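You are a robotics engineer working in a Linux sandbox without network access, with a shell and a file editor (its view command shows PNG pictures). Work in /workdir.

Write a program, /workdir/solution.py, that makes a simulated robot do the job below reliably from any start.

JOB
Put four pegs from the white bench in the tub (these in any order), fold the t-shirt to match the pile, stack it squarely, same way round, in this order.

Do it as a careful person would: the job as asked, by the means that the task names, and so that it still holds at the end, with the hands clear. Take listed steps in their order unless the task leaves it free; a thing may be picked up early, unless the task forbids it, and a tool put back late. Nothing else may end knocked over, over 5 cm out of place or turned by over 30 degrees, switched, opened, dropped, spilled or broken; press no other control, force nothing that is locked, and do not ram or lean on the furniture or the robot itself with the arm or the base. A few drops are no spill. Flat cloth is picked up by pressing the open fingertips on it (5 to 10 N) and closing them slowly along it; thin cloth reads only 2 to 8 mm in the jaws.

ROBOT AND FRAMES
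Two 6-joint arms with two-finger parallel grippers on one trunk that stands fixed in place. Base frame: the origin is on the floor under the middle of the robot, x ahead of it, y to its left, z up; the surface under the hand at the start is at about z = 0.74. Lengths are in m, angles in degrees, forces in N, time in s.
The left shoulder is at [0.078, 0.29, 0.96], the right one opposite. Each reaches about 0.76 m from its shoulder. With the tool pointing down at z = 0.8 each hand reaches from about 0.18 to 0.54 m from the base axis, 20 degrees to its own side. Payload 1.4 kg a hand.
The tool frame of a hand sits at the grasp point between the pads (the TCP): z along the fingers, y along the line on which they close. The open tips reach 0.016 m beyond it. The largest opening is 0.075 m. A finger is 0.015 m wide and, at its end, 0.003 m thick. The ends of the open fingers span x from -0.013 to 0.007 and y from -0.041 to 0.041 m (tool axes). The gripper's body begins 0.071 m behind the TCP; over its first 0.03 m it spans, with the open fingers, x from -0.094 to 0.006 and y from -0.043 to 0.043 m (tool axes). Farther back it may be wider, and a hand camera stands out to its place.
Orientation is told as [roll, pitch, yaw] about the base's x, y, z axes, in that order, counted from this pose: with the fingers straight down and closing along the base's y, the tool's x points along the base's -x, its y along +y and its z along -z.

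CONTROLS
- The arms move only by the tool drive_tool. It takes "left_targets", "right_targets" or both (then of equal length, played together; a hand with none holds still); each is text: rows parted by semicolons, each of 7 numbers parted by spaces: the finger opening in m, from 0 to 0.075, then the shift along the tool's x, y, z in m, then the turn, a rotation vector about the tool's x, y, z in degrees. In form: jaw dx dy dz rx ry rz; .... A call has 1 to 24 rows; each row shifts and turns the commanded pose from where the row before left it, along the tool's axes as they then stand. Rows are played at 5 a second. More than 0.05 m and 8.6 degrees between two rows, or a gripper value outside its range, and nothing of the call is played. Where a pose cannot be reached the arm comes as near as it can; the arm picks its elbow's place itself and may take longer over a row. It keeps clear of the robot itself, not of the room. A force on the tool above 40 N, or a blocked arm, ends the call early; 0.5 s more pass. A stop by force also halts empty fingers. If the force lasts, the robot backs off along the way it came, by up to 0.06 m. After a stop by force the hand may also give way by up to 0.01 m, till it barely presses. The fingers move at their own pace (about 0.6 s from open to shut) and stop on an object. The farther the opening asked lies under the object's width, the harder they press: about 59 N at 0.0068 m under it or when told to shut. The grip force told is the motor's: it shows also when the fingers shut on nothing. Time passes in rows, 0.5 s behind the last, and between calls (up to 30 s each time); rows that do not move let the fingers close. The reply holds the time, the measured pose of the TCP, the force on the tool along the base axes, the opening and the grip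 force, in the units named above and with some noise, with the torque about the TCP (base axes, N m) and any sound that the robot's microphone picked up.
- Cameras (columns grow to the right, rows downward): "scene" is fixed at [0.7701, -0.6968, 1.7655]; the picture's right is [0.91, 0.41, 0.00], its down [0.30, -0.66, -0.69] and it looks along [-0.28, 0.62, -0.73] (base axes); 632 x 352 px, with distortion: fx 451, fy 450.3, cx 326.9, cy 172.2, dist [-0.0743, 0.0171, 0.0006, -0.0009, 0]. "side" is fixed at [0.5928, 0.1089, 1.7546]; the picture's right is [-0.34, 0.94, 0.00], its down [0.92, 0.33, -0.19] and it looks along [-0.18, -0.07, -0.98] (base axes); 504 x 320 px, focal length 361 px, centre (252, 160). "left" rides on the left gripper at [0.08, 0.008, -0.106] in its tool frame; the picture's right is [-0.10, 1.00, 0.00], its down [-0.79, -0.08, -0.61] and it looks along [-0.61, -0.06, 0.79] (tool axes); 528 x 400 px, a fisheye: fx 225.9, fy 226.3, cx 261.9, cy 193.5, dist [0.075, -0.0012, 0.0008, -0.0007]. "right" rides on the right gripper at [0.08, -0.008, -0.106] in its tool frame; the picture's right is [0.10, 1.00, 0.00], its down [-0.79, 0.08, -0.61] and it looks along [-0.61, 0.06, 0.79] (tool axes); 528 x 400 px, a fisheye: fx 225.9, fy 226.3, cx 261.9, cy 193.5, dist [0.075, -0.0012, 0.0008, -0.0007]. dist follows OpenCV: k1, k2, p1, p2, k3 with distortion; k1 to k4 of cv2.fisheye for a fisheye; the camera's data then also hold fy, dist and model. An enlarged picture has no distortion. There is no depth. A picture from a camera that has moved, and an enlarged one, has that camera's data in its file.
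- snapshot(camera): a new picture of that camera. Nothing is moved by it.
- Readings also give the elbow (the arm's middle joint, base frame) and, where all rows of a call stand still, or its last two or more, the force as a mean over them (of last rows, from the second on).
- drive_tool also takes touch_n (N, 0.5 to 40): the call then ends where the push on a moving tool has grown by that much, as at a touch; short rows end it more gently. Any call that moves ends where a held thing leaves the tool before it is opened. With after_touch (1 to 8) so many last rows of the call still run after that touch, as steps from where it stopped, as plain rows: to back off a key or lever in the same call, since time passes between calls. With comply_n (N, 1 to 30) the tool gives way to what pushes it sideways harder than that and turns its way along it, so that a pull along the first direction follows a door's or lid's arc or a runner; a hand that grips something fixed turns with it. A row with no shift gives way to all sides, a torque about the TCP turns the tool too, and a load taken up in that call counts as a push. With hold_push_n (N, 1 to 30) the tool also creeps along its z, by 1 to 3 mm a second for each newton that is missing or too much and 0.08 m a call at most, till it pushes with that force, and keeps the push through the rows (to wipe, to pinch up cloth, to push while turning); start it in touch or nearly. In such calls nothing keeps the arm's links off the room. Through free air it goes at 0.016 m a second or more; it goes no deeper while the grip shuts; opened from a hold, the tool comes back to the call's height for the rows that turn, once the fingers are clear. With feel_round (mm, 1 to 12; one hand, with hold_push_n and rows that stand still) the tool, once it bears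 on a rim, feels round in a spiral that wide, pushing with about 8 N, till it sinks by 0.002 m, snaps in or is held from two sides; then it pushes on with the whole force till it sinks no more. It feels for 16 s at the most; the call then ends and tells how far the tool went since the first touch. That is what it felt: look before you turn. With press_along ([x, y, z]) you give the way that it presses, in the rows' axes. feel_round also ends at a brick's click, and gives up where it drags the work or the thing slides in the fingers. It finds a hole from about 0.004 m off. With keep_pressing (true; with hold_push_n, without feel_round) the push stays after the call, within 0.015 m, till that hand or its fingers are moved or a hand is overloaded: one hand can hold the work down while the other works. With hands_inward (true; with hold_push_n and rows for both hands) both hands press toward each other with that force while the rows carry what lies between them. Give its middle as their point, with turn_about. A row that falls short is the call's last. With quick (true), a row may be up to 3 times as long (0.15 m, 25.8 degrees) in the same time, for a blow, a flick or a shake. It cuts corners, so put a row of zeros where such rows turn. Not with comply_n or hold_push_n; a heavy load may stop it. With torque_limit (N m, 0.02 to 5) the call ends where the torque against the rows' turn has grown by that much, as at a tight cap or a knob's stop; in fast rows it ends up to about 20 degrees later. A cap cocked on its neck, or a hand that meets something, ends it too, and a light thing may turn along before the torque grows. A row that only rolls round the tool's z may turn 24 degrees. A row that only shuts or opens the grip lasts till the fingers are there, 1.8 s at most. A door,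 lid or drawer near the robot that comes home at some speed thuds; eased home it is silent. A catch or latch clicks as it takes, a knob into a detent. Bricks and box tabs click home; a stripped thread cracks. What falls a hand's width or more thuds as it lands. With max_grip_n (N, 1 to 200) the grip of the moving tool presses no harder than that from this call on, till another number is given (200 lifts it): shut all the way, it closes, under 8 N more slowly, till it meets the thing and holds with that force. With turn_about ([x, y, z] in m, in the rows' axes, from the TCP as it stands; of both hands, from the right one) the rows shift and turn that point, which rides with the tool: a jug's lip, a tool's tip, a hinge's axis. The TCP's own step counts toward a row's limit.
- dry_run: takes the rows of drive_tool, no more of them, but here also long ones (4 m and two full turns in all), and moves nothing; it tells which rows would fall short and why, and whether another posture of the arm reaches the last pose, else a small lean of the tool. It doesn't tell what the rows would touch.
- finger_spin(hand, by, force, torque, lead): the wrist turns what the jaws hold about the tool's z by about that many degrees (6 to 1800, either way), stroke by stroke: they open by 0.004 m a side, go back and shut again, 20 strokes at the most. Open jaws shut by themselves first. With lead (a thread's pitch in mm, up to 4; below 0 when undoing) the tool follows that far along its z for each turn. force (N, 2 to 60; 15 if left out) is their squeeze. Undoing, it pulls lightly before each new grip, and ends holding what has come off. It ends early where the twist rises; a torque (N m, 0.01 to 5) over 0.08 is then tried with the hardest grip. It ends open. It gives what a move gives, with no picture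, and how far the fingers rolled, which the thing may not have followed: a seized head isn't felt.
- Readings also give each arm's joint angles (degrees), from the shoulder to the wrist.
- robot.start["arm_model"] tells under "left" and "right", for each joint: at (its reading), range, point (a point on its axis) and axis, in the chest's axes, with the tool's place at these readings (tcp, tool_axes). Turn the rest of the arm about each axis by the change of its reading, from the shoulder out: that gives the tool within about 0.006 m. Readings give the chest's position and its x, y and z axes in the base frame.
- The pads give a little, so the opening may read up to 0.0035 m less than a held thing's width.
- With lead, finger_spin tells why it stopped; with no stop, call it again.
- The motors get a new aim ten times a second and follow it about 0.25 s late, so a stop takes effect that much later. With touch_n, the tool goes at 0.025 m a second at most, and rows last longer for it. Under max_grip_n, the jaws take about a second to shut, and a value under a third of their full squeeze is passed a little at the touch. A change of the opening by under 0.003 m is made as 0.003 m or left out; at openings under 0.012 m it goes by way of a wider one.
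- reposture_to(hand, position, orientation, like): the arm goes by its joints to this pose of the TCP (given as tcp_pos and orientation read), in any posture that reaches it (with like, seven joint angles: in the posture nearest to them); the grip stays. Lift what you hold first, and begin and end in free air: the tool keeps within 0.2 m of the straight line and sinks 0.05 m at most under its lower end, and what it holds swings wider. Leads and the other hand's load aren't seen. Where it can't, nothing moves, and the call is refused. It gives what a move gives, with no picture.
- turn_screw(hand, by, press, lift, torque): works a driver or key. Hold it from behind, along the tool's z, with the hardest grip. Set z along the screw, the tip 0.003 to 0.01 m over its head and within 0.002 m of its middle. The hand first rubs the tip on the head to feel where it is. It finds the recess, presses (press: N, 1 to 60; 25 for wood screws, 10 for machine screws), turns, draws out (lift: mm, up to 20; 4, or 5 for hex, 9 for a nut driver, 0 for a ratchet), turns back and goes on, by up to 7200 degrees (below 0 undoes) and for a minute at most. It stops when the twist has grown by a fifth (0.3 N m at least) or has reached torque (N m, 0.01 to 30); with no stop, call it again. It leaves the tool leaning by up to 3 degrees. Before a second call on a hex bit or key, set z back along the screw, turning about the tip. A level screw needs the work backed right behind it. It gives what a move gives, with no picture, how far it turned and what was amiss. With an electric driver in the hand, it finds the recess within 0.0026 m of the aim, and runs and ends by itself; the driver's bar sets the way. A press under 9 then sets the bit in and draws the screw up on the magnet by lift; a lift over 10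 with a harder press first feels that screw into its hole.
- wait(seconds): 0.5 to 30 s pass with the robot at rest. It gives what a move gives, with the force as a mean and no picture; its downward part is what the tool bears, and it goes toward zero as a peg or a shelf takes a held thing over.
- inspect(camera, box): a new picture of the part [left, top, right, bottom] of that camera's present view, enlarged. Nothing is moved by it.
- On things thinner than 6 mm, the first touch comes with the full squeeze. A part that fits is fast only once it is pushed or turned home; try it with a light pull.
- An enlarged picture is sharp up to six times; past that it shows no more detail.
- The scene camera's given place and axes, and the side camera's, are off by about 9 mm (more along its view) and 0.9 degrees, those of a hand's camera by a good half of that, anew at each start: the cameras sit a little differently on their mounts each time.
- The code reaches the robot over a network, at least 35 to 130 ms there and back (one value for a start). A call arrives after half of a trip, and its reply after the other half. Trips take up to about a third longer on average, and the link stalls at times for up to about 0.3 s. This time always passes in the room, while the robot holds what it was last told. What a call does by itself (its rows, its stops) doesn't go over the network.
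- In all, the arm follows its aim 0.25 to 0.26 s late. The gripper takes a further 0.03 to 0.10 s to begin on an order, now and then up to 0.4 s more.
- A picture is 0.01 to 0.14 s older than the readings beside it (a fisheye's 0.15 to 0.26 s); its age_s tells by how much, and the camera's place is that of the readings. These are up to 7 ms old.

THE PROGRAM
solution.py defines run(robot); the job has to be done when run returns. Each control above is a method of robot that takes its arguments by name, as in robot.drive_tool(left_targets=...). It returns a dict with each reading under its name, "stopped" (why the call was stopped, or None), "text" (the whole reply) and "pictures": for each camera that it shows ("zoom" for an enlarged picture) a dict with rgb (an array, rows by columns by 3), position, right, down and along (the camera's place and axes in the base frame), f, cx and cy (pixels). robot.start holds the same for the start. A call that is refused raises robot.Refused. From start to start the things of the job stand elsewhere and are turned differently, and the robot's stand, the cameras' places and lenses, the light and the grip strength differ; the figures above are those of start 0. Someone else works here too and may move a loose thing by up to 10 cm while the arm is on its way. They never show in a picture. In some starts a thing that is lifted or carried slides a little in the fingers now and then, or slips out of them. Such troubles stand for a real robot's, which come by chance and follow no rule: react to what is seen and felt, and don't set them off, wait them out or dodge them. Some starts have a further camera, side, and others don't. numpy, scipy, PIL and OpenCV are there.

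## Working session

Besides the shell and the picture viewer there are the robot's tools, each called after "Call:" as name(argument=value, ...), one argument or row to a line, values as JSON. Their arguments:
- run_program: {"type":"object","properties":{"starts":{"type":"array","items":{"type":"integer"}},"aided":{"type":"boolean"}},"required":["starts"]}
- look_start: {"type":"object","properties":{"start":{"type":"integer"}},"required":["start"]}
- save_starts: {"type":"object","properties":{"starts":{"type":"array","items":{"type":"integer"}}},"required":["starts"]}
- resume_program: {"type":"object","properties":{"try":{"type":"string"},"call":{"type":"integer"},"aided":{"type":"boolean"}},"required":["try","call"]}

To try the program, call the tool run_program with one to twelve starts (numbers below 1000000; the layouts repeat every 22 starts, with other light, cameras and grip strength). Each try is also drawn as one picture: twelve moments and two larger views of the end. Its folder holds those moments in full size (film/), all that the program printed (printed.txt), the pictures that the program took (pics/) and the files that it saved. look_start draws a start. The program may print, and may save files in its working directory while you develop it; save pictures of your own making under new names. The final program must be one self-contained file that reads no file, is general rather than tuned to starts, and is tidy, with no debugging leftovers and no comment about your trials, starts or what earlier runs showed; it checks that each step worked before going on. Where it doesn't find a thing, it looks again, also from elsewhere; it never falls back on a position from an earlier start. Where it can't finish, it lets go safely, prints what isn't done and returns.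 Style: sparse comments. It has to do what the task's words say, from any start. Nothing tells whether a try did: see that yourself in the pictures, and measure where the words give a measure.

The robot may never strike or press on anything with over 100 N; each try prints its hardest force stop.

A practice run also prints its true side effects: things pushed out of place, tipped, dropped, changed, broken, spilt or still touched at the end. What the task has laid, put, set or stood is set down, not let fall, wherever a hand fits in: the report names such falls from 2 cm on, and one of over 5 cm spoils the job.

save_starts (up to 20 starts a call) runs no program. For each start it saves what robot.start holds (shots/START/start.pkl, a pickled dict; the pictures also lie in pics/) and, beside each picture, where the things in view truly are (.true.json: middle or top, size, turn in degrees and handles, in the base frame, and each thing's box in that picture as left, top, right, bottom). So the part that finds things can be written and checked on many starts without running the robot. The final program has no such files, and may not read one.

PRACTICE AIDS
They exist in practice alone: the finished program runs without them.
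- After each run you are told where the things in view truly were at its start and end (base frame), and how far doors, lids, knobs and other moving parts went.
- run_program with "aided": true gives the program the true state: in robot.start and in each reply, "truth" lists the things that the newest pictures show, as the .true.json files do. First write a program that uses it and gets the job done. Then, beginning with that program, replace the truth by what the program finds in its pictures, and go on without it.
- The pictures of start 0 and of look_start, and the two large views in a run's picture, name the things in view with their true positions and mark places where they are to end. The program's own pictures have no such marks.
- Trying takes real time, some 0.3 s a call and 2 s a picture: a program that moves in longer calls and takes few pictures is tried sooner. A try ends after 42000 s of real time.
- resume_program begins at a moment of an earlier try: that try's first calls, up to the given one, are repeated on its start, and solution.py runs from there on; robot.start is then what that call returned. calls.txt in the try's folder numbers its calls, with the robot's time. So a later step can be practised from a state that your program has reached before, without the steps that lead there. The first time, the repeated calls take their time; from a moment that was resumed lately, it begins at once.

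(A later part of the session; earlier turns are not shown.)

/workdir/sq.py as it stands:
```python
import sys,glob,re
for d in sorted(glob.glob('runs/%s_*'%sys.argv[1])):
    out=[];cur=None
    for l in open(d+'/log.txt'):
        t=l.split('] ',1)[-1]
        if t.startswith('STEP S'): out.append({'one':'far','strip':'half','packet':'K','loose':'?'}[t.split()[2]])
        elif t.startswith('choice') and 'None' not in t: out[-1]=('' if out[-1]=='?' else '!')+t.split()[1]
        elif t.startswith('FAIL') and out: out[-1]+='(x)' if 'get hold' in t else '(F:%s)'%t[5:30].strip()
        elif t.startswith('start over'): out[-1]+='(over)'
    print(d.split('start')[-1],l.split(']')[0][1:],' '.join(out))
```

Call:
run_program(
  starts=[221,224,225,227,229,232,233,234,235,237,239,241],
)

```text
start 221: the program ran to its end; ended at 448 s after 278 calls; force stops 0; side effects: none; picture: runs/027_start221/film.png
truly, at the start (base frame, m): peg middle [0.453, 0.213, 0.748], turned 50.0 degrees; peg tub top [0.562, 0.062, 0.744], turned -46.0 degrees; peg middle [0.69, 0.344, 0.748], turned 27.0 degrees; peg middle [0.286, 0.458, 0.748], turned 148.0 degrees; peg middle [0.531, 0.364, 0.748], turned 136.0 degrees; teal t-shirt middle [0.4, -0.083, 0.77], its own corners (two of the hem, then the upper outer ends) [[0.319, -0.086, 0.742], [0.397, -0.114, 0.745], [0.413, -0.169, 0.741], [0.321, -0.014, 0.741]], the middle of its top edge [0.502, -0.078, 0.749], 18% lying open; tub middle [0.562, 0.062, 0.765], turned -46.0 degrees
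truly, at the end (base frame, m): peg middle [0.581, 0.079, 0.752], turned 136.0 degrees; peg tub top [0.564, 0.067, 0.744], turned -43.0 degrees; peg middle [0.547, 0.067, 0.752], turned -43.0 degrees; peg middle [0.57, 0.085, 0.768], turned -43.0 degrees; peg middle [0.556, 0.056, 0.768], turned 138.0 degrees; teal t-shirt middle [0.465, -0.51, 0.794], its own corners (two of the hem, then the upper outer ends) [[0.548, -0.406, 0.788], [0.592, -0.566, 0.797], [0.453, -0.502, 0.786], [0.52, -0.495, 0.792]], the middle of its top edge [0.592, -0.511, 0.792], 30% lying open
The job is done.

start 224: the program ran to its end; ended at 648 s after 385 calls; force stops 0; side effects: none; picture: runs/027_start224/film.png
truly, at the start (base frame, m): peg middle [0.682, -0.046, 0.748], turned -120.0 degrees; peg tub top [0.334, 0.187, 0.744], turned -70.0 degrees; peg middle [0.67, 0.292, 0.748], turned -97.0 degrees; peg middle [0.503, 0.284, 0.748], turned 172.0 degrees; peg middle [0.327, 0.325, 0.748], turned 85.0 degrees; teal t-shirt middle [0.495, -0.218, 0.77], its own corners (two of the hem, then the upper outer ends) [[0.416, -0.205, 0.742], [0.487, -0.248, 0.745], [0.491, -0.304, 0.741], [0.432, -0.134, 0.741]], the middle of its top edge [0.596, -0.234, 0.749], 18% lying open; tub middle [0.334, 0.187, 0.765], turned -70.0 degrees
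truly, at the end (base frame, m): peg middle [0.308, 0.195, 0.752], turned -76.0 degrees; peg tub top [0.334, 0.196, 0.744], turned -70.0 degrees; peg middle [0.344, 0.21, 0.752], turned -70.0 degrees; peg middle [0.327, 0.196, 0.751], turned 110.0 degrees; peg middle [0.35, 0.204, 0.768], turned 111.0 degrees; teal t-shirt middle [0.534, -0.54, 0.79], its own corners (two of the hem, then the upper outer ends) [[0.651, -0.487, 0.788], [0.656, -0.608, 0.805], [0.552, -0.559, 0.786], [0.575, -0.548, 0.792]], the middle of its top edge [0.636, -0.54, 0.787], 29% lying open
Not done: the t-shirt does not lie squarely on the pile. Last trouble: the fingers did not get hold of the cloth.

start 225: the program ran to its end; ended at 511 s after 311 calls; force stops 0; side effects: none; picture: runs/027_start225/film.png
truly, at the start (base frame, m): peg middle [0.22, 0.295, 0.748], turned 170.0 degrees; peg tub top [0.354, 0.179, 0.744], turned 111.0 degrees; peg middle [0.492, 0.023, 0.748], turned 175.0 degrees; peg middle [0.627, 0.074, 0.748], turned -61.0 degrees; peg middle [0.709, -0.144, 0.748], turned -122.0 degrees; teal t-shirt middle [0.353, -0.231, 0.77], its own corners (two of the hem, then the upper outer ends) [[0.272, -0.234, 0.742], [0.35, -0.262, 0.745], [0.365, -0.317, 0.741], [0.274, -0.162, 0.741]], the middle of its top edge [0.454, -0.227, 0.749], 17% lying open; tub middle [0.354, 0.179, 0.765], turned 111.0 degrees
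truly, at the end (base frame, m): peg middle [0.366, 0.182, 0.756], turned 113.0 degrees; peg tub top [0.352, 0.18, 0.748], turned 112.0 degrees; peg middle [0.341, 0.171, 0.756], turned 113.0 degrees; peg middle [0.365, 0.187, 0.772], turned -67.0 degrees; peg middle [0.339, 0.177, 0.772], turned -67.0 degrees; teal t-shirt middle [0.441, -0.049, 0.744], its own corners (two of the hem, then the upper outer ends) [[0.64, 0.161, 0.749], [0.308, 0.228, 0.743], [0.364, -0.127, 0.741], [0.67, -0.207, 0.747]], the middle of its top edge [0.39, -0.255, 0.742], 87% lying open
Not done: the t-shirt is not neatly folded; the t-shirt does not lie squarely on the pile. Last trouble: the fingers did not get hold of the cloth.

start 227: the program ran to its end; ended at 471 s after 299 calls; force stops 0; side effects: none; picture: runs/027_start227/film.png
truly, at the start (base frame, m): peg middle [0.218, 0.11, 0.748], turned -68.0 degrees; peg tub top [0.673, 0.189, 0.744], turned -60.0 degrees; peg middle [0.217, -0.155, 0.748], turned 90.0 degrees; peg middle [0.301, 0.161, 0.748], turned 115.0 degrees; peg middle [0.296, -0.003, 0.748], turned -146.0 degrees; teal t-shirt middle [0.432, -0.172, 0.77], its own corners (two of the hem, then the upper outer ends) [[0.353, -0.185, 0.742], [0.433, -0.203, 0.745], [0.456, -0.255, 0.741], [0.345, -0.113, 0.741]], the middle of its top edge [0.532, -0.155, 0.749], 18% lying open; tub middle [0.673, 0.189, 0.765], turned -60.0 degrees
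truly, at the end (base frame, m): peg middle [0.649, 0.178, 0.768], turned 119.0 degrees; peg tub top [0.666, 0.189, 0.744], turned -60.0 degrees; peg middle [0.679, 0.194, 0.752], turned 117.0 degrees; peg middle [0.648, 0.185, 0.752], turned -58.0 degrees; peg middle [0.675, 0.192, 0.768], turned 112.0 degrees; teal t-shirt middle [0.366, -0.576, 0.794], its own corners (two of the hem, then the upper outer ends) [[0.483, -0.551, 0.788], [0.447, -0.658, 0.792], [0.357, -0.581, 0.786], [0.381, -0.592, 0.8]], the middle of its top edge [0.468, -0.616, 0.787], 26% lying open
The job is done.

start 229: the program ran to its end; ended at 510 s after 326 calls; force stops 0; side effects: none; picture: runs/027_start229/film.png
truly, at the start (base frame, m): peg middle [0.319, 0.027, 0.748], turned -26.0 degrees; peg tub top [0.686, -0.059, 0.744], turned -85.0 degrees; peg middle [0.398, 0.214, 0.748], turned -154.0 degrees; peg middle [0.445, 0.13, 0.748], turned -151.0 degrees; peg middle [0.576, 0.186, 0.748], turned -78.0 degrees; teal t-shirt middle [0.46, -0.12, 0.77], its own corners (two of the hem, then the upper outer ends) [[0.383, -0.142, 0.742], [0.465, -0.15, 0.745], [0.493, -0.2, 0.741], [0.367, -0.071, 0.741]], the middle of its top edge [0.558, -0.091, 0.749], 17% lying open; tub middle [0.686, -0.059, 0.765], turned -85.0 degrees
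truly, at the end (base frame, m): peg middle [0.7, -0.067, 0.752], turned 90.0 degrees; peg tub top [0.688, -0.06, 0.744], turned -87.0 degrees; peg middle [0.661, -0.063, 0.752], turned 107.0 degrees; peg middle [0.678, -0.056, 0.751], turned -77.0 degrees; peg middle [0.664, -0.059, 0.768], turned 95.0 degrees; teal t-shirt middle [0.417, -0.022, 0.747], its own corners (two of the hem, then the upper outer ends) [[0.332, 0.235, 0.758], [0.599, 0.152, 0.744], [0.632, -0.171, 0.745], [0.359, -0.079, 0.741]], the middle of its top edge [0.359, -0.24, 0.742], 78% lying open
Not done: the t-shirt is not neatly folded; the t-shirt does not lie squarely on the pile. Last trouble: the tub has moved.

start 232: the program ran to its end; ended at 523 s after 313 calls; force stops 0; side effects: none; picture: runs/027_start232/film.png
truly, at the start (base frame, m): peg middle [0.451, 0.417, 0.748], turned 14.0 degrees; peg tub top [0.674, 0.404, 0.744], turned -63.0 degrees; peg middle [0.368, -0.01, 0.748], turned -106.0 degrees; peg middle [0.518, 0.046, 0.748], turned 26.0 degrees; peg middle [0.46, 0.266, 0.748], turned 150.0 degrees; teal t-shirt middle [0.558, -0.203, 0.77], its own corners (two of the hem, then the upper outer ends) [[0.486, -0.237, 0.742], [0.568, -0.232, 0.745], [0.604, -0.276, 0.741], [0.458, -0.17, 0.741]], the middle of its top edge [0.65, -0.158, 0.749], 18% lying open
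truly, at the end (base frame, m): peg middle [0.661, 0.399, 0.752], turned 116.0 degrees; peg tub top [0.674, 0.4, 0.744], turned -64.0 degrees; peg middle [0.693, 0.4, 0.752], turned 112.0 degrees; peg middle [0.659, 0.401, 0.768], turned -64.0 degrees; peg middle [0.686, 0.418, 0.768], turned -63.0 degrees; teal t-shirt middle [0.438, -0.017, 0.746], its own corners (two of the hem, then the upper outer ends) [[0.669, 0.108, 0.742], [0.615, -0.232, 0.749], [0.409, -0.249, 0.744], [0.338, 0.245, 0.771]], the middle of its top edge [0.468, 0.024, 0.746], 67% lying open
Not done: the t-shirt is not neatly folded; the t-shirt does not lie squarely on the pile. Last trouble: the fingers did not get hold of the cloth.

start 233: the program ran to its end; ended at 376 s after 242 calls; force stops 0; side effects: none; picture: runs/027_start233/film.png
truly, at the start (base frame, m): peg middle [0.217, -0.088, 0.748], turned -52.0 degrees; peg tub top [0.477, 0.257, 0.744], turned 16.0 degrees; peg middle [0.431, 0.082, 0.748], turned -149.0 degrees; peg middle [0.177, 0.208, 0.748], turned 81.0 degrees; peg middle [0.694, 0.365, 0.748], turned 64.0 degrees; teal t-shirt middle [0.424, -0.174, 0.77], its own corners (two of the hem, then the upper outer ends) [[0.347, -0.154, 0.742], [0.413, -0.203, 0.745], [0.412, -0.26, 0.741], [0.369, -0.085, 0.741]], the middle of its top edge [0.523, -0.2, 0.749], 18% lying open; tub middle [0.477, 0.257, 0.765], turned 16.0 degrees
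truly, at the end (base frame, m): peg middle [0.471, 0.268, 0.752], turned 6.0 degrees; peg tub top [0.479, 0.257, 0.744], turned 16.0 degrees; peg middle [0.481, 0.242, 0.752], turned -163.0 degrees; peg middle [0.477, 0.27, 0.768], turned -161.0 degrees; peg middle [0.479, 0.239, 0.768], turned 9.0 degrees; teal t-shirt middle [0.448, -0.538, 0.793], its own corners (two of the hem, then the upper outer ends) [[0.563, -0.538, 0.794], [0.532, -0.616, 0.798], [0.47, -0.523, 0.786], [0.466, -0.571, 0.798]], the middle of its top edge [0.542, -0.602, 0.798], 28% lying open
The job is done.

start 234: the program ran to its end; ended at 438 s after 274 calls; force stops 0; side effects: none; picture: runs/027_start234/film.png
truly, at the start (base frame, m): peg middle [0.448, 0.075, 0.748], turned 168.0 degrees; peg tub top [0.644, -0.01, 0.744], turned 59.0 degrees; peg middle [0.385, 0.321, 0.748], turned 37.0 degrees; peg middle [0.732, 0.386, 0.748], turned 105.0 degrees; peg middle [0.264, 0.263, 0.748], turned 12.0 degrees; teal t-shirt middle [0.352, -0.22, 0.77], its own corners (two of the hem, then the upper outer ends) [[0.271, -0.214, 0.742], [0.346, -0.25, 0.745], [0.356, -0.306, 0.741], [0.28, -0.142, 0.741]], the middle of its top edge [0.453, -0.225, 0.749], 18% lying open; tub middle [0.644, -0.01, 0.765], turned 59.0 degrees
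truly, at the end (base frame, m): peg middle [0.618, 0.005, 0.751], turned 59.0 degrees; peg tub top [0.644, -0.008, 0.744], turned 60.0 degrees; peg middle [0.632, -0.009, 0.752], turned 57.0 degrees; peg middle [0.66, -0.019, 0.752], turned -120.0 degrees; peg middle [0.661, -0.016, 0.768], turned -118.0 degrees; teal t-shirt middle [0.494, -0.651, 0.791], its own corners (two of the hem, then the upper outer ends) [[0.61, -0.638, 0.787], [0.583, -0.738, 0.793], [0.488, -0.62, 0.787], [0.538, -0.69, 0.791]], the middle of its top edge [0.605, -0.696, 0.79], 28% lying open
The job is done.

start 235: the program ran to its end; ended at 458 s after 276 calls; force stops 0; side effects: none; picture: runs/027_start235/film.png
truly, at the start (base frame, m): peg middle [0.565, 0.294, 0.748], turned 170.0 degrees; peg tub top [0.761, 0.068, 0.744], turned -17.0 degrees; peg middle [0.361, 0.047, 0.748], turned 40.0 degrees; peg middle [0.551, 0.066, 0.748], turned 102.0 degrees; peg middle [0.455, 0.336, 0.748], turned 171.0 degrees; teal t-shirt middle [0.501, -0.103, 0.77], its own corners (two of the hem, then the upper outer ends) [[0.428, -0.136, 0.742], [0.511, -0.132, 0.745], [0.546, -0.177, 0.741], [0.402, -0.069, 0.741]], the middle of its top edge [0.593, -0.059, 0.749], 18% lying open
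truly, at the end (base frame, m): peg tub top [0.744, 0.082, 0.744], turned -26.0 degrees; peg middle [0.732, 0.067, 0.752], turned 154.0 degrees; peg middle [0.756, 0.088, 0.768], turned 155.0 degrees; peg middle [0.738, 0.067, 0.768], turned 154.0 degrees; teal t-shirt middle [0.481, 0.003, 0.75], its own corners (two of the hem, then the upper outer ends) [[0.356, -0.163, 0.777], [0.508, -0.182, 0.742], [0.745, -0.019, 0.741], [0.319, 0.189, 0.75]], the middle of its top edge [0.566, 0.103, 0.745], 62% lying open
Not done: the t-shirt is not neatly folded; the t-shirt does not lie squarely on the pile. Last trouble: it did not come out right.

start 237: the program ran to its end; ended at 345 s after 217 calls; force stops 0; side effects: none; picture: runs/027_start237/film.png
truly, at the start (base frame, m): peg middle [0.552, 0.373, 0.748], turned 87.0 degrees; peg tub top [0.746, 0.177, 0.744], turned -152.0 degrees; peg middle [0.335, 0.205, 0.748], turned -42.0 degrees; peg middle [0.353, -0.053, 0.748], turned -7.0 degrees; peg middle [0.352, 0.118, 0.748], turned 28.0 degrees; teal t-shirt middle [0.526, -0.245, 0.77], its own corners (two of the hem, then the upper outer ends) [[0.452, -0.277, 0.742], [0.535, -0.275, 0.745], [0.569, -0.32, 0.741], [0.428, -0.209, 0.741]], the middle of its top edge [0.619, -0.204, 0.749], 18% lying open
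truly, at the end (base frame, m): peg middle [0.738, 0.188, 0.752], turned 21.0 degrees; peg tub top [0.748, 0.176, 0.744], turned -153.0 degrees; peg middle [0.757, 0.154, 0.752], turned 24.0 degrees; peg middle [0.736, 0.186, 0.768], turned 27.0 degrees; peg middle [0.761, 0.135, 0.751], turned 27.0 degrees; teal t-shirt middle [0.456, -0.595, 0.794], its own corners (two of the hem, then the upper outer ends) [[0.545, -0.575, 0.79], [0.572, -0.662, 0.792], [0.442, -0.623, 0.787], [0.497, -0.625, 0.802]], the middle of its top edge [0.566, -0.591, 0.788], 26% lying open
The job is done.

start 239: the program ran to its end; ended at 349 s after 233 calls; force stops 0; side effects: none; picture: runs/027_start239/film.png
truly, at the start (base frame, m): peg middle [0.611, 0.079, 0.748], turned -13.0 degrees; peg tub top [0.715, 0.204, 0.744], turned -143.0 degrees; peg middle [0.409, 0.047, 0.748], turned 100.0 degrees; peg middle [0.348, 0.377, 0.748], turned -35.0 degrees; peg middle [0.461, 0.39, 0.748], turned 56.0 degrees; teal t-shirt middle [0.431, -0.195, 0.77], its own corners (two of the hem, then the upper outer ends) [[0.352, -0.183, 0.742], [0.423, -0.225, 0.745], [0.429, -0.282, 0.741], [0.367, -0.113, 0.741]], the middle of its top edge [0.532, -0.209, 0.749], 18% lying open
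truly, at the end (base frame, m): peg middle [0.688, 0.229, 0.752], turned 22.0 degrees; peg tub top [0.7, 0.216, 0.744], turned -156.0 degrees; peg middle [0.697, 0.202, 0.752], turned 25.0 degrees; peg middle [0.694, 0.228, 0.768], turned -155.0 degrees; peg middle [0.698, 0.199, 0.768], turned 21.0 degrees; teal t-shirt middle [0.489, -0.52, 0.794], its own corners (two of the hem, then the upper outer ends) [[0.588, -0.457, 0.787], [0.592, -0.542, 0.795], [0.478, -0.51, 0.786], [0.519, -0.533, 0.799]], the middle of its top edge [0.603, -0.53, 0.793], 27% lying open
The job is done.

start 241: the program ran to its end; ended at 517 s after 365 calls; force stops 0; side effects: wash peg1 was dropped, not set down; picture: runs/027_start241/film.png
truly, at the start (base frame, m): peg middle [0.557, 0.308, 0.748], turned -175.0 degrees; peg tub top [0.771, 0.447, 0.744], turned -123.0 degrees; peg middle [0.257, 0.503, 0.748], turned 94.0 degrees; peg middle [0.478, 0.225, 0.748], turned 136.0 degrees; peg middle [0.456, 0.541, 0.748], turned 41.0 degrees; teal t-shirt middle [0.417, 0.088, 0.77], its own corners (two of the hem, then the upper outer ends) [[0.337, 0.097, 0.742], [0.409, 0.058, 0.745], [0.416, 0.001, 0.741], [0.35, 0.169, 0.741]], the middle of its top edge [0.518, 0.077, 0.749], 18% lying open
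truly, at the end (base frame, m): peg middle [0.479, -0.284, 0.747], turned -167.0 degrees; peg tub top [0.771, 0.447, 0.744], turned -123.0 degrees; peg middle [0.257, 0.503, 0.748], turned 94.0 degrees; peg middle [0.456, 0.541, 0.748], turned 41.0 degrees; teal t-shirt middle [0.459, -0.412, 0.794], its own corners (two of the hem, then the upper outer ends) [[0.54, -0.335, 0.787], [0.59, -0.414, 0.799], [0.421, -0.416, 0.787], [0.509, -0.381, 0.794]], the middle of its top edge [0.568, -0.388, 0.787], 29% lying open; peg middle [0.557, 0.308, 0.748], turned -175.0 degrees
Not done: only 0 pegs are known to be in the tub. Last trouble: the fingers did not get hold of the cloth.
```

```bash
cd /workdir; export OPENBLAS_NUM_THREADS=1; python3 sq.py 027 2>&1 | cut -c1-330; python3 pv.py runs/027_* n=-1 cols=6 res=.001; for d in runs/027_*; do echo $d; grep -E "\] (flaws|lies|tugs|start over|END)" $d/log.txt | cut -c1-230; done
```

```text
221 278 447s 6860 any any any sleeves hem side crease !crease !crease !crease far half K K K
224 385 647s 8534 any hem side crease far half(x) half K K(over) any sleeves(x) sleeves any any side crease far half K K K(x) K(x) K(x) K K(x) K
225 311 511s 7886 any sleeves sleeves hem side crease far half(x) half(x) half K K(over) any(x) any sleeves sleeves hem side
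227 299 470s 7296 any any any any any hem side crease !crease !crease far half K K K
229 326 510s 7916 any any any hem side crease(x) crease !crease !crease !crease !crease !crease !crease !any any any sleeves(F:a movement was stopped (o) hem side(F:the tub has moved)
232 313 522s 7999 any any hem side crease far half K K(x) K(x) K(x) K(x) K(x) K(x) K(over) any any any any
233 242 376s 5865 any hem side crease !crease !crease far half K K K
234 274 438s 6818 any sleeves any any sleeves hem side crease !crease far half K K K K
235 276 457s 7921 any sleeves sleeves hem side crease !crease far half K K(over) any any any any
237 217 345s 5617 any sleeves sleeves hem side crease far half K K K
239 233 349s 5321 any(x) any hem side crease !crease !crease far half K K(F:the tub has moved)
241 365 516s 8731 any any any any any any any any sleeves hem side crease !sleeves sleeves hem side crease !crease(x) !crease far half K K K K
runs/027_start221
[245 394s 6300] flaws [0.118 0.116] [0.035 0.876 0.251 0.491 0.794] 0.0499
[254 412s 6578] lies 1 [-0.001 -0.024] -2.0579 -3.5054 off 0.028 [-0.121 -0.13 ] [0.117 0.107] pile moved [0.005 0.008] -0.0914 rough 0.0585
[254 412s 6578] tugs [[0.0142, array([-0.089,  0.089]), array([-0.02 ,  0.011])]]
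[263 427s 6829] lies 1 [-0.    -0.002] -0.0 1.128 off 0.0017 [-0.117 -0.121] [0.12  0.116] pile moved [0.001 0.   ] -0.0817 rough 0.0499
[278 447s 6860] END  12 
runs/027_start224
[195 318s 4133] flaws [0.124 0.108] [0.501 0.209 0.307 0.501 0.103] 0.1679
[204 337s 4737] lies 1 [ 0.006 -0.009] -7.357 -6.6924 off 0.0253 [-0.126 -0.115] [0.11  0.111] pile moved [ 0.001 -0.005] -0.161 rough 0.112
[205 342s 4913] start over
[306 517s 7693] flaws [0.123 0.109] [0.414 0.355 0.402 0.475 0.616] 0.0521
[315 537s 7922] lies 1 [ 0.002 -0.017] -8.2887 -7.2141 off 0.0352 [-0.124 -0.126] [0.126 0.108] pile moved [0.001 0.013] 4.5952 rough 0.0432
[315 537s 7922] tugs [[0.013, array([-0.09 ,  0.077]), array([-0.031, -0.011])]]
[324 553s 8044] lies 1 [-0.007  0.007] 8.568 4.5665 off 0.0262 [-0.128 -0.11 ] [0.121 0.131] pile moved [ 0.001 -0.001] 1.9243 rough 0.0499
[324 553s 8044] tugs [[0.0219, array([-0.084, -0.088]), array([-0.028,  0.007])]]
[333 567s 8127] lies 1 [-0.007 -0.022] -0.0959 -7.5391 off 0.0217 [-0.131 -0.132] [0.123 0.107] pile moved [0.003 0.019] 8.5401 rough 0.0439
[333 567s 8127] tugs [[0.0154, array([-0.085,  0.073]), array([-0.011,  0.01 ])]]
[342 581s 8210] lies 1 [-0.011  0.007] 8.1844 6.3699 off 0.0273 [-0.13  -0.108] [0.124 0.133] pile moved [ 0.011 -0.001] 0.4032 rough 0.0607
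[342 581s 8210] tugs [[0.0221, array([-0.081,  0.068]), array([0.005, 0.028])]]
[351 595s 8288] lies 1 [0.016 0.009] 7.919 6.6419 off 0.0313 [-0.12  -0.108] [0.141 0.132] pile moved [ 0.001 -0.005] 0.875 rough 0.0571
[351 595s 8288] tugs [[0.0019, array([-0.076, -0.079]), array([-0.031,  0.008])], [0.0235, array([-0.081,  0.068]), array([0.005, 0.028])]]
[360 611s 8399] lies 1 [-0.008 -0.03 ] -13.2464 -2.9417 off 0.0598 [-0.134 -0.139] [0.138 0.111] pile moved [0.013 0.013] 1.5597 rough 0.0469
[360 611s 8399] tugs [[0.0541, array([-0.084, -0.088]), array([ 0.012, -0.04 ])], [0.0328, array([-0.09 ,  0.077]), array([-0.035, -0.012])]]
[370 627s 8507] lies 1 [-0.04  -0.026] -1.0511 -2.2219 off 0.0422 [-0.156 -0.138] [0.125 0.11 ] pile moved [0.035 0.008] 4.1691 rough 0.0473
[370 627s 8507] tugs []
[385 647s 8534] END the t-shirt does not lie squarely on the pile 16 
runs/027_start225
[219 335s 4824] flaws [0.123 0.108] [0.416 0.23  0.237 0.403 0.311] 0.1578
[228 354s 5477] lies 1 [ 0.003 -0.011] -4.4765 -5.0967 off 0.0207 [-0.126 -0.119] [0.113 0.107] pile moved [0.01  0.001] -2.2131 rough 0.1876
[229 360s 5593] start over
[311 511s 7886] END the t-shirt is not neatly folded; the t-shirt does not lie squarely on the pile 16 
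runs/027_start227
[265 417s 6663] flaws [0.117 0.103] [0.089 0.132 0.117 0.28  0.428] 0.14
[275 437s 7063] lies 1 [ 0.006 -0.014] -9.7282 -7.4309 off 0.0355 [-0.112 -0.111] [0.121 0.107] pile moved [-0.003 -0.004] 0.9753 rough 0.0564
[275 437s 7063] tugs [[0.0124, array([-0.084,  0.078]), array([-0.031, -0.01 ])]]
[284 452s 7268] lies 1 [-0.001 -0.005] 0.0 -0.6088 off 0.0046 [-0.118 -0.109] [0.117 0.107] pile moved [-0.006 -0.001] 3.7045 rough 0.053
[299 470s 7296] END  12 
runs/027_start229
[326 510s 7916] END the t-shirt is not neatly folded; the t-shirt does not lie squarely on the pile 19 
runs/027_start232
[185 298s 4504] flaws [0.126 0.104] [0.679 0.083 0.116 0.19  0.088] 0.0989
[195 318s 5174] lies 1 [-0.005 -0.014] -8.1249 -3.9456 off 0.0314 [-0.127 -0.127] [0.129 0.095] pile moved [-0.005 -0.   ] -0.7703 rough 0.0399
[195 318s 5174] tugs [[0.0261, array([-0.101, -0.071]), array([ 0.003, -0.032])], [0.0194, array([-0.094,  0.079]), array([-0.021, -0.008])]]
[204 332s 5417] lies 1 [-0.004 -0.018] -9.583 -2.8846 off 0.0389 [-0.127 -0.133] [0.131 0.091] pile moved [-0.002 -0.   ] 0.072 rough 0.0425
[204 332s 5417] tugs [[0.0334, array([-0.096, -0.066]), array([ 0.003, -0.037])], [0.0216, array([-0.089,  0.075]), array([-0.024, -0.009])]]
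[213 345s 5583] lies 1 [-0.001 -0.024] -10.8647 -3.0651 off 0.0482 [-0.125 -0.143] [0.135 0.082] pile moved [ 0.001 -0.   ] 1.1394 rough 0.0423
[213 345s 5583] tugs [[0.0427, array([-0.092, -0.062]), array([ 0.003, -0.042])], [0.0226, array([-0.085,  0.071]), array([-0.034, -0.013])]]
[222 358s 5766] lies 1 [ 0.008 -0.032] -9.1692 1.8957 off 0.052 [-0.115 -0.149] [0.143 0.081] pile moved [ 0.002 -0.   ] -0.0645 rough 0.05
[222 358s 5766] tugs [[0.0476, array([-0.092, -0.062]), array([ 0.002, -0.032])], [0.0189, array([-0.085,  0.071]), array([-0.042, -0.004])]]
[231 371s 6005] lies 1 [ 0.013 -0.039] -10.5748 3.1729 off 0.0625 [-0.114 -0.159] [0.149 0.079] pile moved [0.003 0.   ] 0.2809 rough 0.0501
[231 371s 6005] tugs [[0.0572, array([-0.092, -0.062]), array([ 0.003, -0.037])], [0.022, array([-0.085,  0.071]), array([-0.054, -0.005])]]
[240 384s 6200] lies 1 [ 0.017 -0.045] -12.4859 5.4146 off 0.0729 [-0.116 -0.167] [0.155 0.077] pile moved [0.005 0.   ] 0.9777 rough 0.0561
[240 384s 6200] tugs [[0.0665, array([-0.092, -0.062]), array([ 0.003, -0.048])], [0.0229, array([-0.085,  0.071]), array([-0.062, -0.006])]]
[249 397s 6360] lies 1 [ 0.019 -0.051] -11.6155 5.2185 off 0.0771 [-0.119 -0.172] [0.157 0.07 ] pile moved [0.009 0.   ] 0.2636 rough 0.0527
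[250 402s 6460] start over
[313 522s 7999] END the t-shirt is not neatly folded; the t-shirt does not lie squarely on the pile 11 
runs/027_start233
[208 319s 4710] flaws [0.12 0.11] [0.169 0.378 0.279 0.393 0.1  ] 0.1045
[218 339s 5365] lies 1 [ 0.003 -0.008] -2.1357 -2.8408 off 0.0124 [-0.12  -0.122] [0.126 0.107] pile moved [ 0.004 -0.001] 0.1782 rough 0.0413
[218 339s 5365] tugs [[0.0047, array([-0.089,  0.085]), array([-0.015, -0.   ])]]
[227 358s 5831] lies 1 [ 0.001 -0.006] -0.8905 2.2232 off 0.0075 [-0.121 -0.118] [0.125 0.106] pile moved [ 0.003 -0.002] -0.5739 rough 0.0388
[242 376s 5865] END  8 
runs/027_start234
[231 364s 5748] flaws [0.116 0.11 ] [0.123 0.415 0.216 0.443 0.281] 0.0848
[241 386s 6311] lies 1 [ 0.013 -0.015] -6.6855 -9.0668 off 0.0293 [-0.119 -0.126] [0.139 0.106] pile moved [ 0.007 -0.001] 0.0332 rough 0.0448
[241 386s 6311] tugs [[0.0045, array([-0.081,  0.083]), array([-0.032,  0.   ])]]
[250 402s 6545] lies 1 [-0.006 -0.01 ] -2.485 -0.6127 off 0.0147 [-0.125 -0.123] [0.126 0.107] pile moved [ 0.012 -0.002] 0.2333 rough 0.0524
[250 402s 6545] tugs [[0.0106, array([-0.081,  0.083]), array([-0.012, -0.003])]]
[259 417s 6784] lies 1 [-0.012 -0.008] -1.8415 0.5848 off 0.015 [-0.124 -0.121] [0.125 0.107] pile moved [ 0.01  -0.003] 1.3016 rough 0.052
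[274 438s 6818] END  11 
runs/027_start235
[203 310s 5453] flaws [0.119 0.102] [0.06  0.245 0.209 0.235 0.301] 0.088
[213 330s 6060] lies 2 [-0.067 -0.033] -44.4836 -41.4721 off 0.1744 [-0.213 -0.155] [0.125 0.106] pile moved [ 0.008 -0.021] -16.9066 rough 0.0964
[214 334s 6176] start over
[276 457s 7921] END the t-shirt is not neatly folded; the t-shirt does not lie squarely on the pile 13 
runs/027_start237
[184 289s 4670] flaws [0.124 0.101] [0.518 0.345 0.429 0.557 0.301] 0.052
[193 308s 5219] lies 1 [ 0.007 -0.021] -12.9337 -11.241 off 0.0496 [-0.126 -0.124] [0.129 0.107] pile moved [-0.001 -0.005] 0.8215 rough 0.0522
[193 308s 5219] tugs [[0.0415, array([-0.098, -0.071]), array([ 0.005, -0.047])], [0.017, array([-0.091,  0.079]), array([-0.04 , -0.013])]]
[202 325s 5584] lies 1 [-0.006 -0.011] -0.0 0.0301 off 0.0106 [-0.124 -0.112] [0.118 0.106] pile moved [-0.002 -0.007] 1.1524 rough 0.0523
[217 345s 5617] END  8 
runs/027_start239
[203 305s 4713] flaws [0.118 0.107] [0.    0.188 0.378 0.413 0.266] 0.0476
[212 323s 5278] lies 1 [ 0.003 -0.007] -2.2685 -4.6925 off 0.0113 [-0.119 -0.116] [0.123 0.107] pile moved [ 0.003 -0.001] 1.2457 rough 0.0412
[233 349s 5321] END  9 
runs/027_start241
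[333 464s 8367] flaws [0.114 0.106] [0.317 0.043 0.19  0.49  0.674] 0.0776
[342 482s 8526] lies 1 [-0.009 -0.017] -8.8892 -8.4017 off 0.0365 [-0.123 -0.113] [0.12  0.107] pile moved [0.001 0.01 ] 5.6385 rough 0.0437
[342 482s 8526] tugs [[0.0253, array([-0.075,  0.077]), array([-0.022, -0.006])]]
[351 497s 8627] lies 1 [-0.009 -0.005] -3.9417 -4.5997 off 0.0166 [-0.122 -0.116] [0.12  0.107] pile moved [-0.004  0.006] 6.9082 rough 0.0398
[351 497s 8627] tugs [[0.0124, array([-0.084, -0.081]), array([ 0.004, -0.018])]]
[360 514s 8726] lies 1 [-0.012 -0.01 ] -6.4863 -5.1106 off 0.0243 [-0.121 -0.116] [0.119 0.107] pile moved [-0.004  0.006] 7.0088 rough 0.0373
[360 514s 8726] tugs []
[365 516s 8731] END only 0 pegs are known to be in the tub 21 
```

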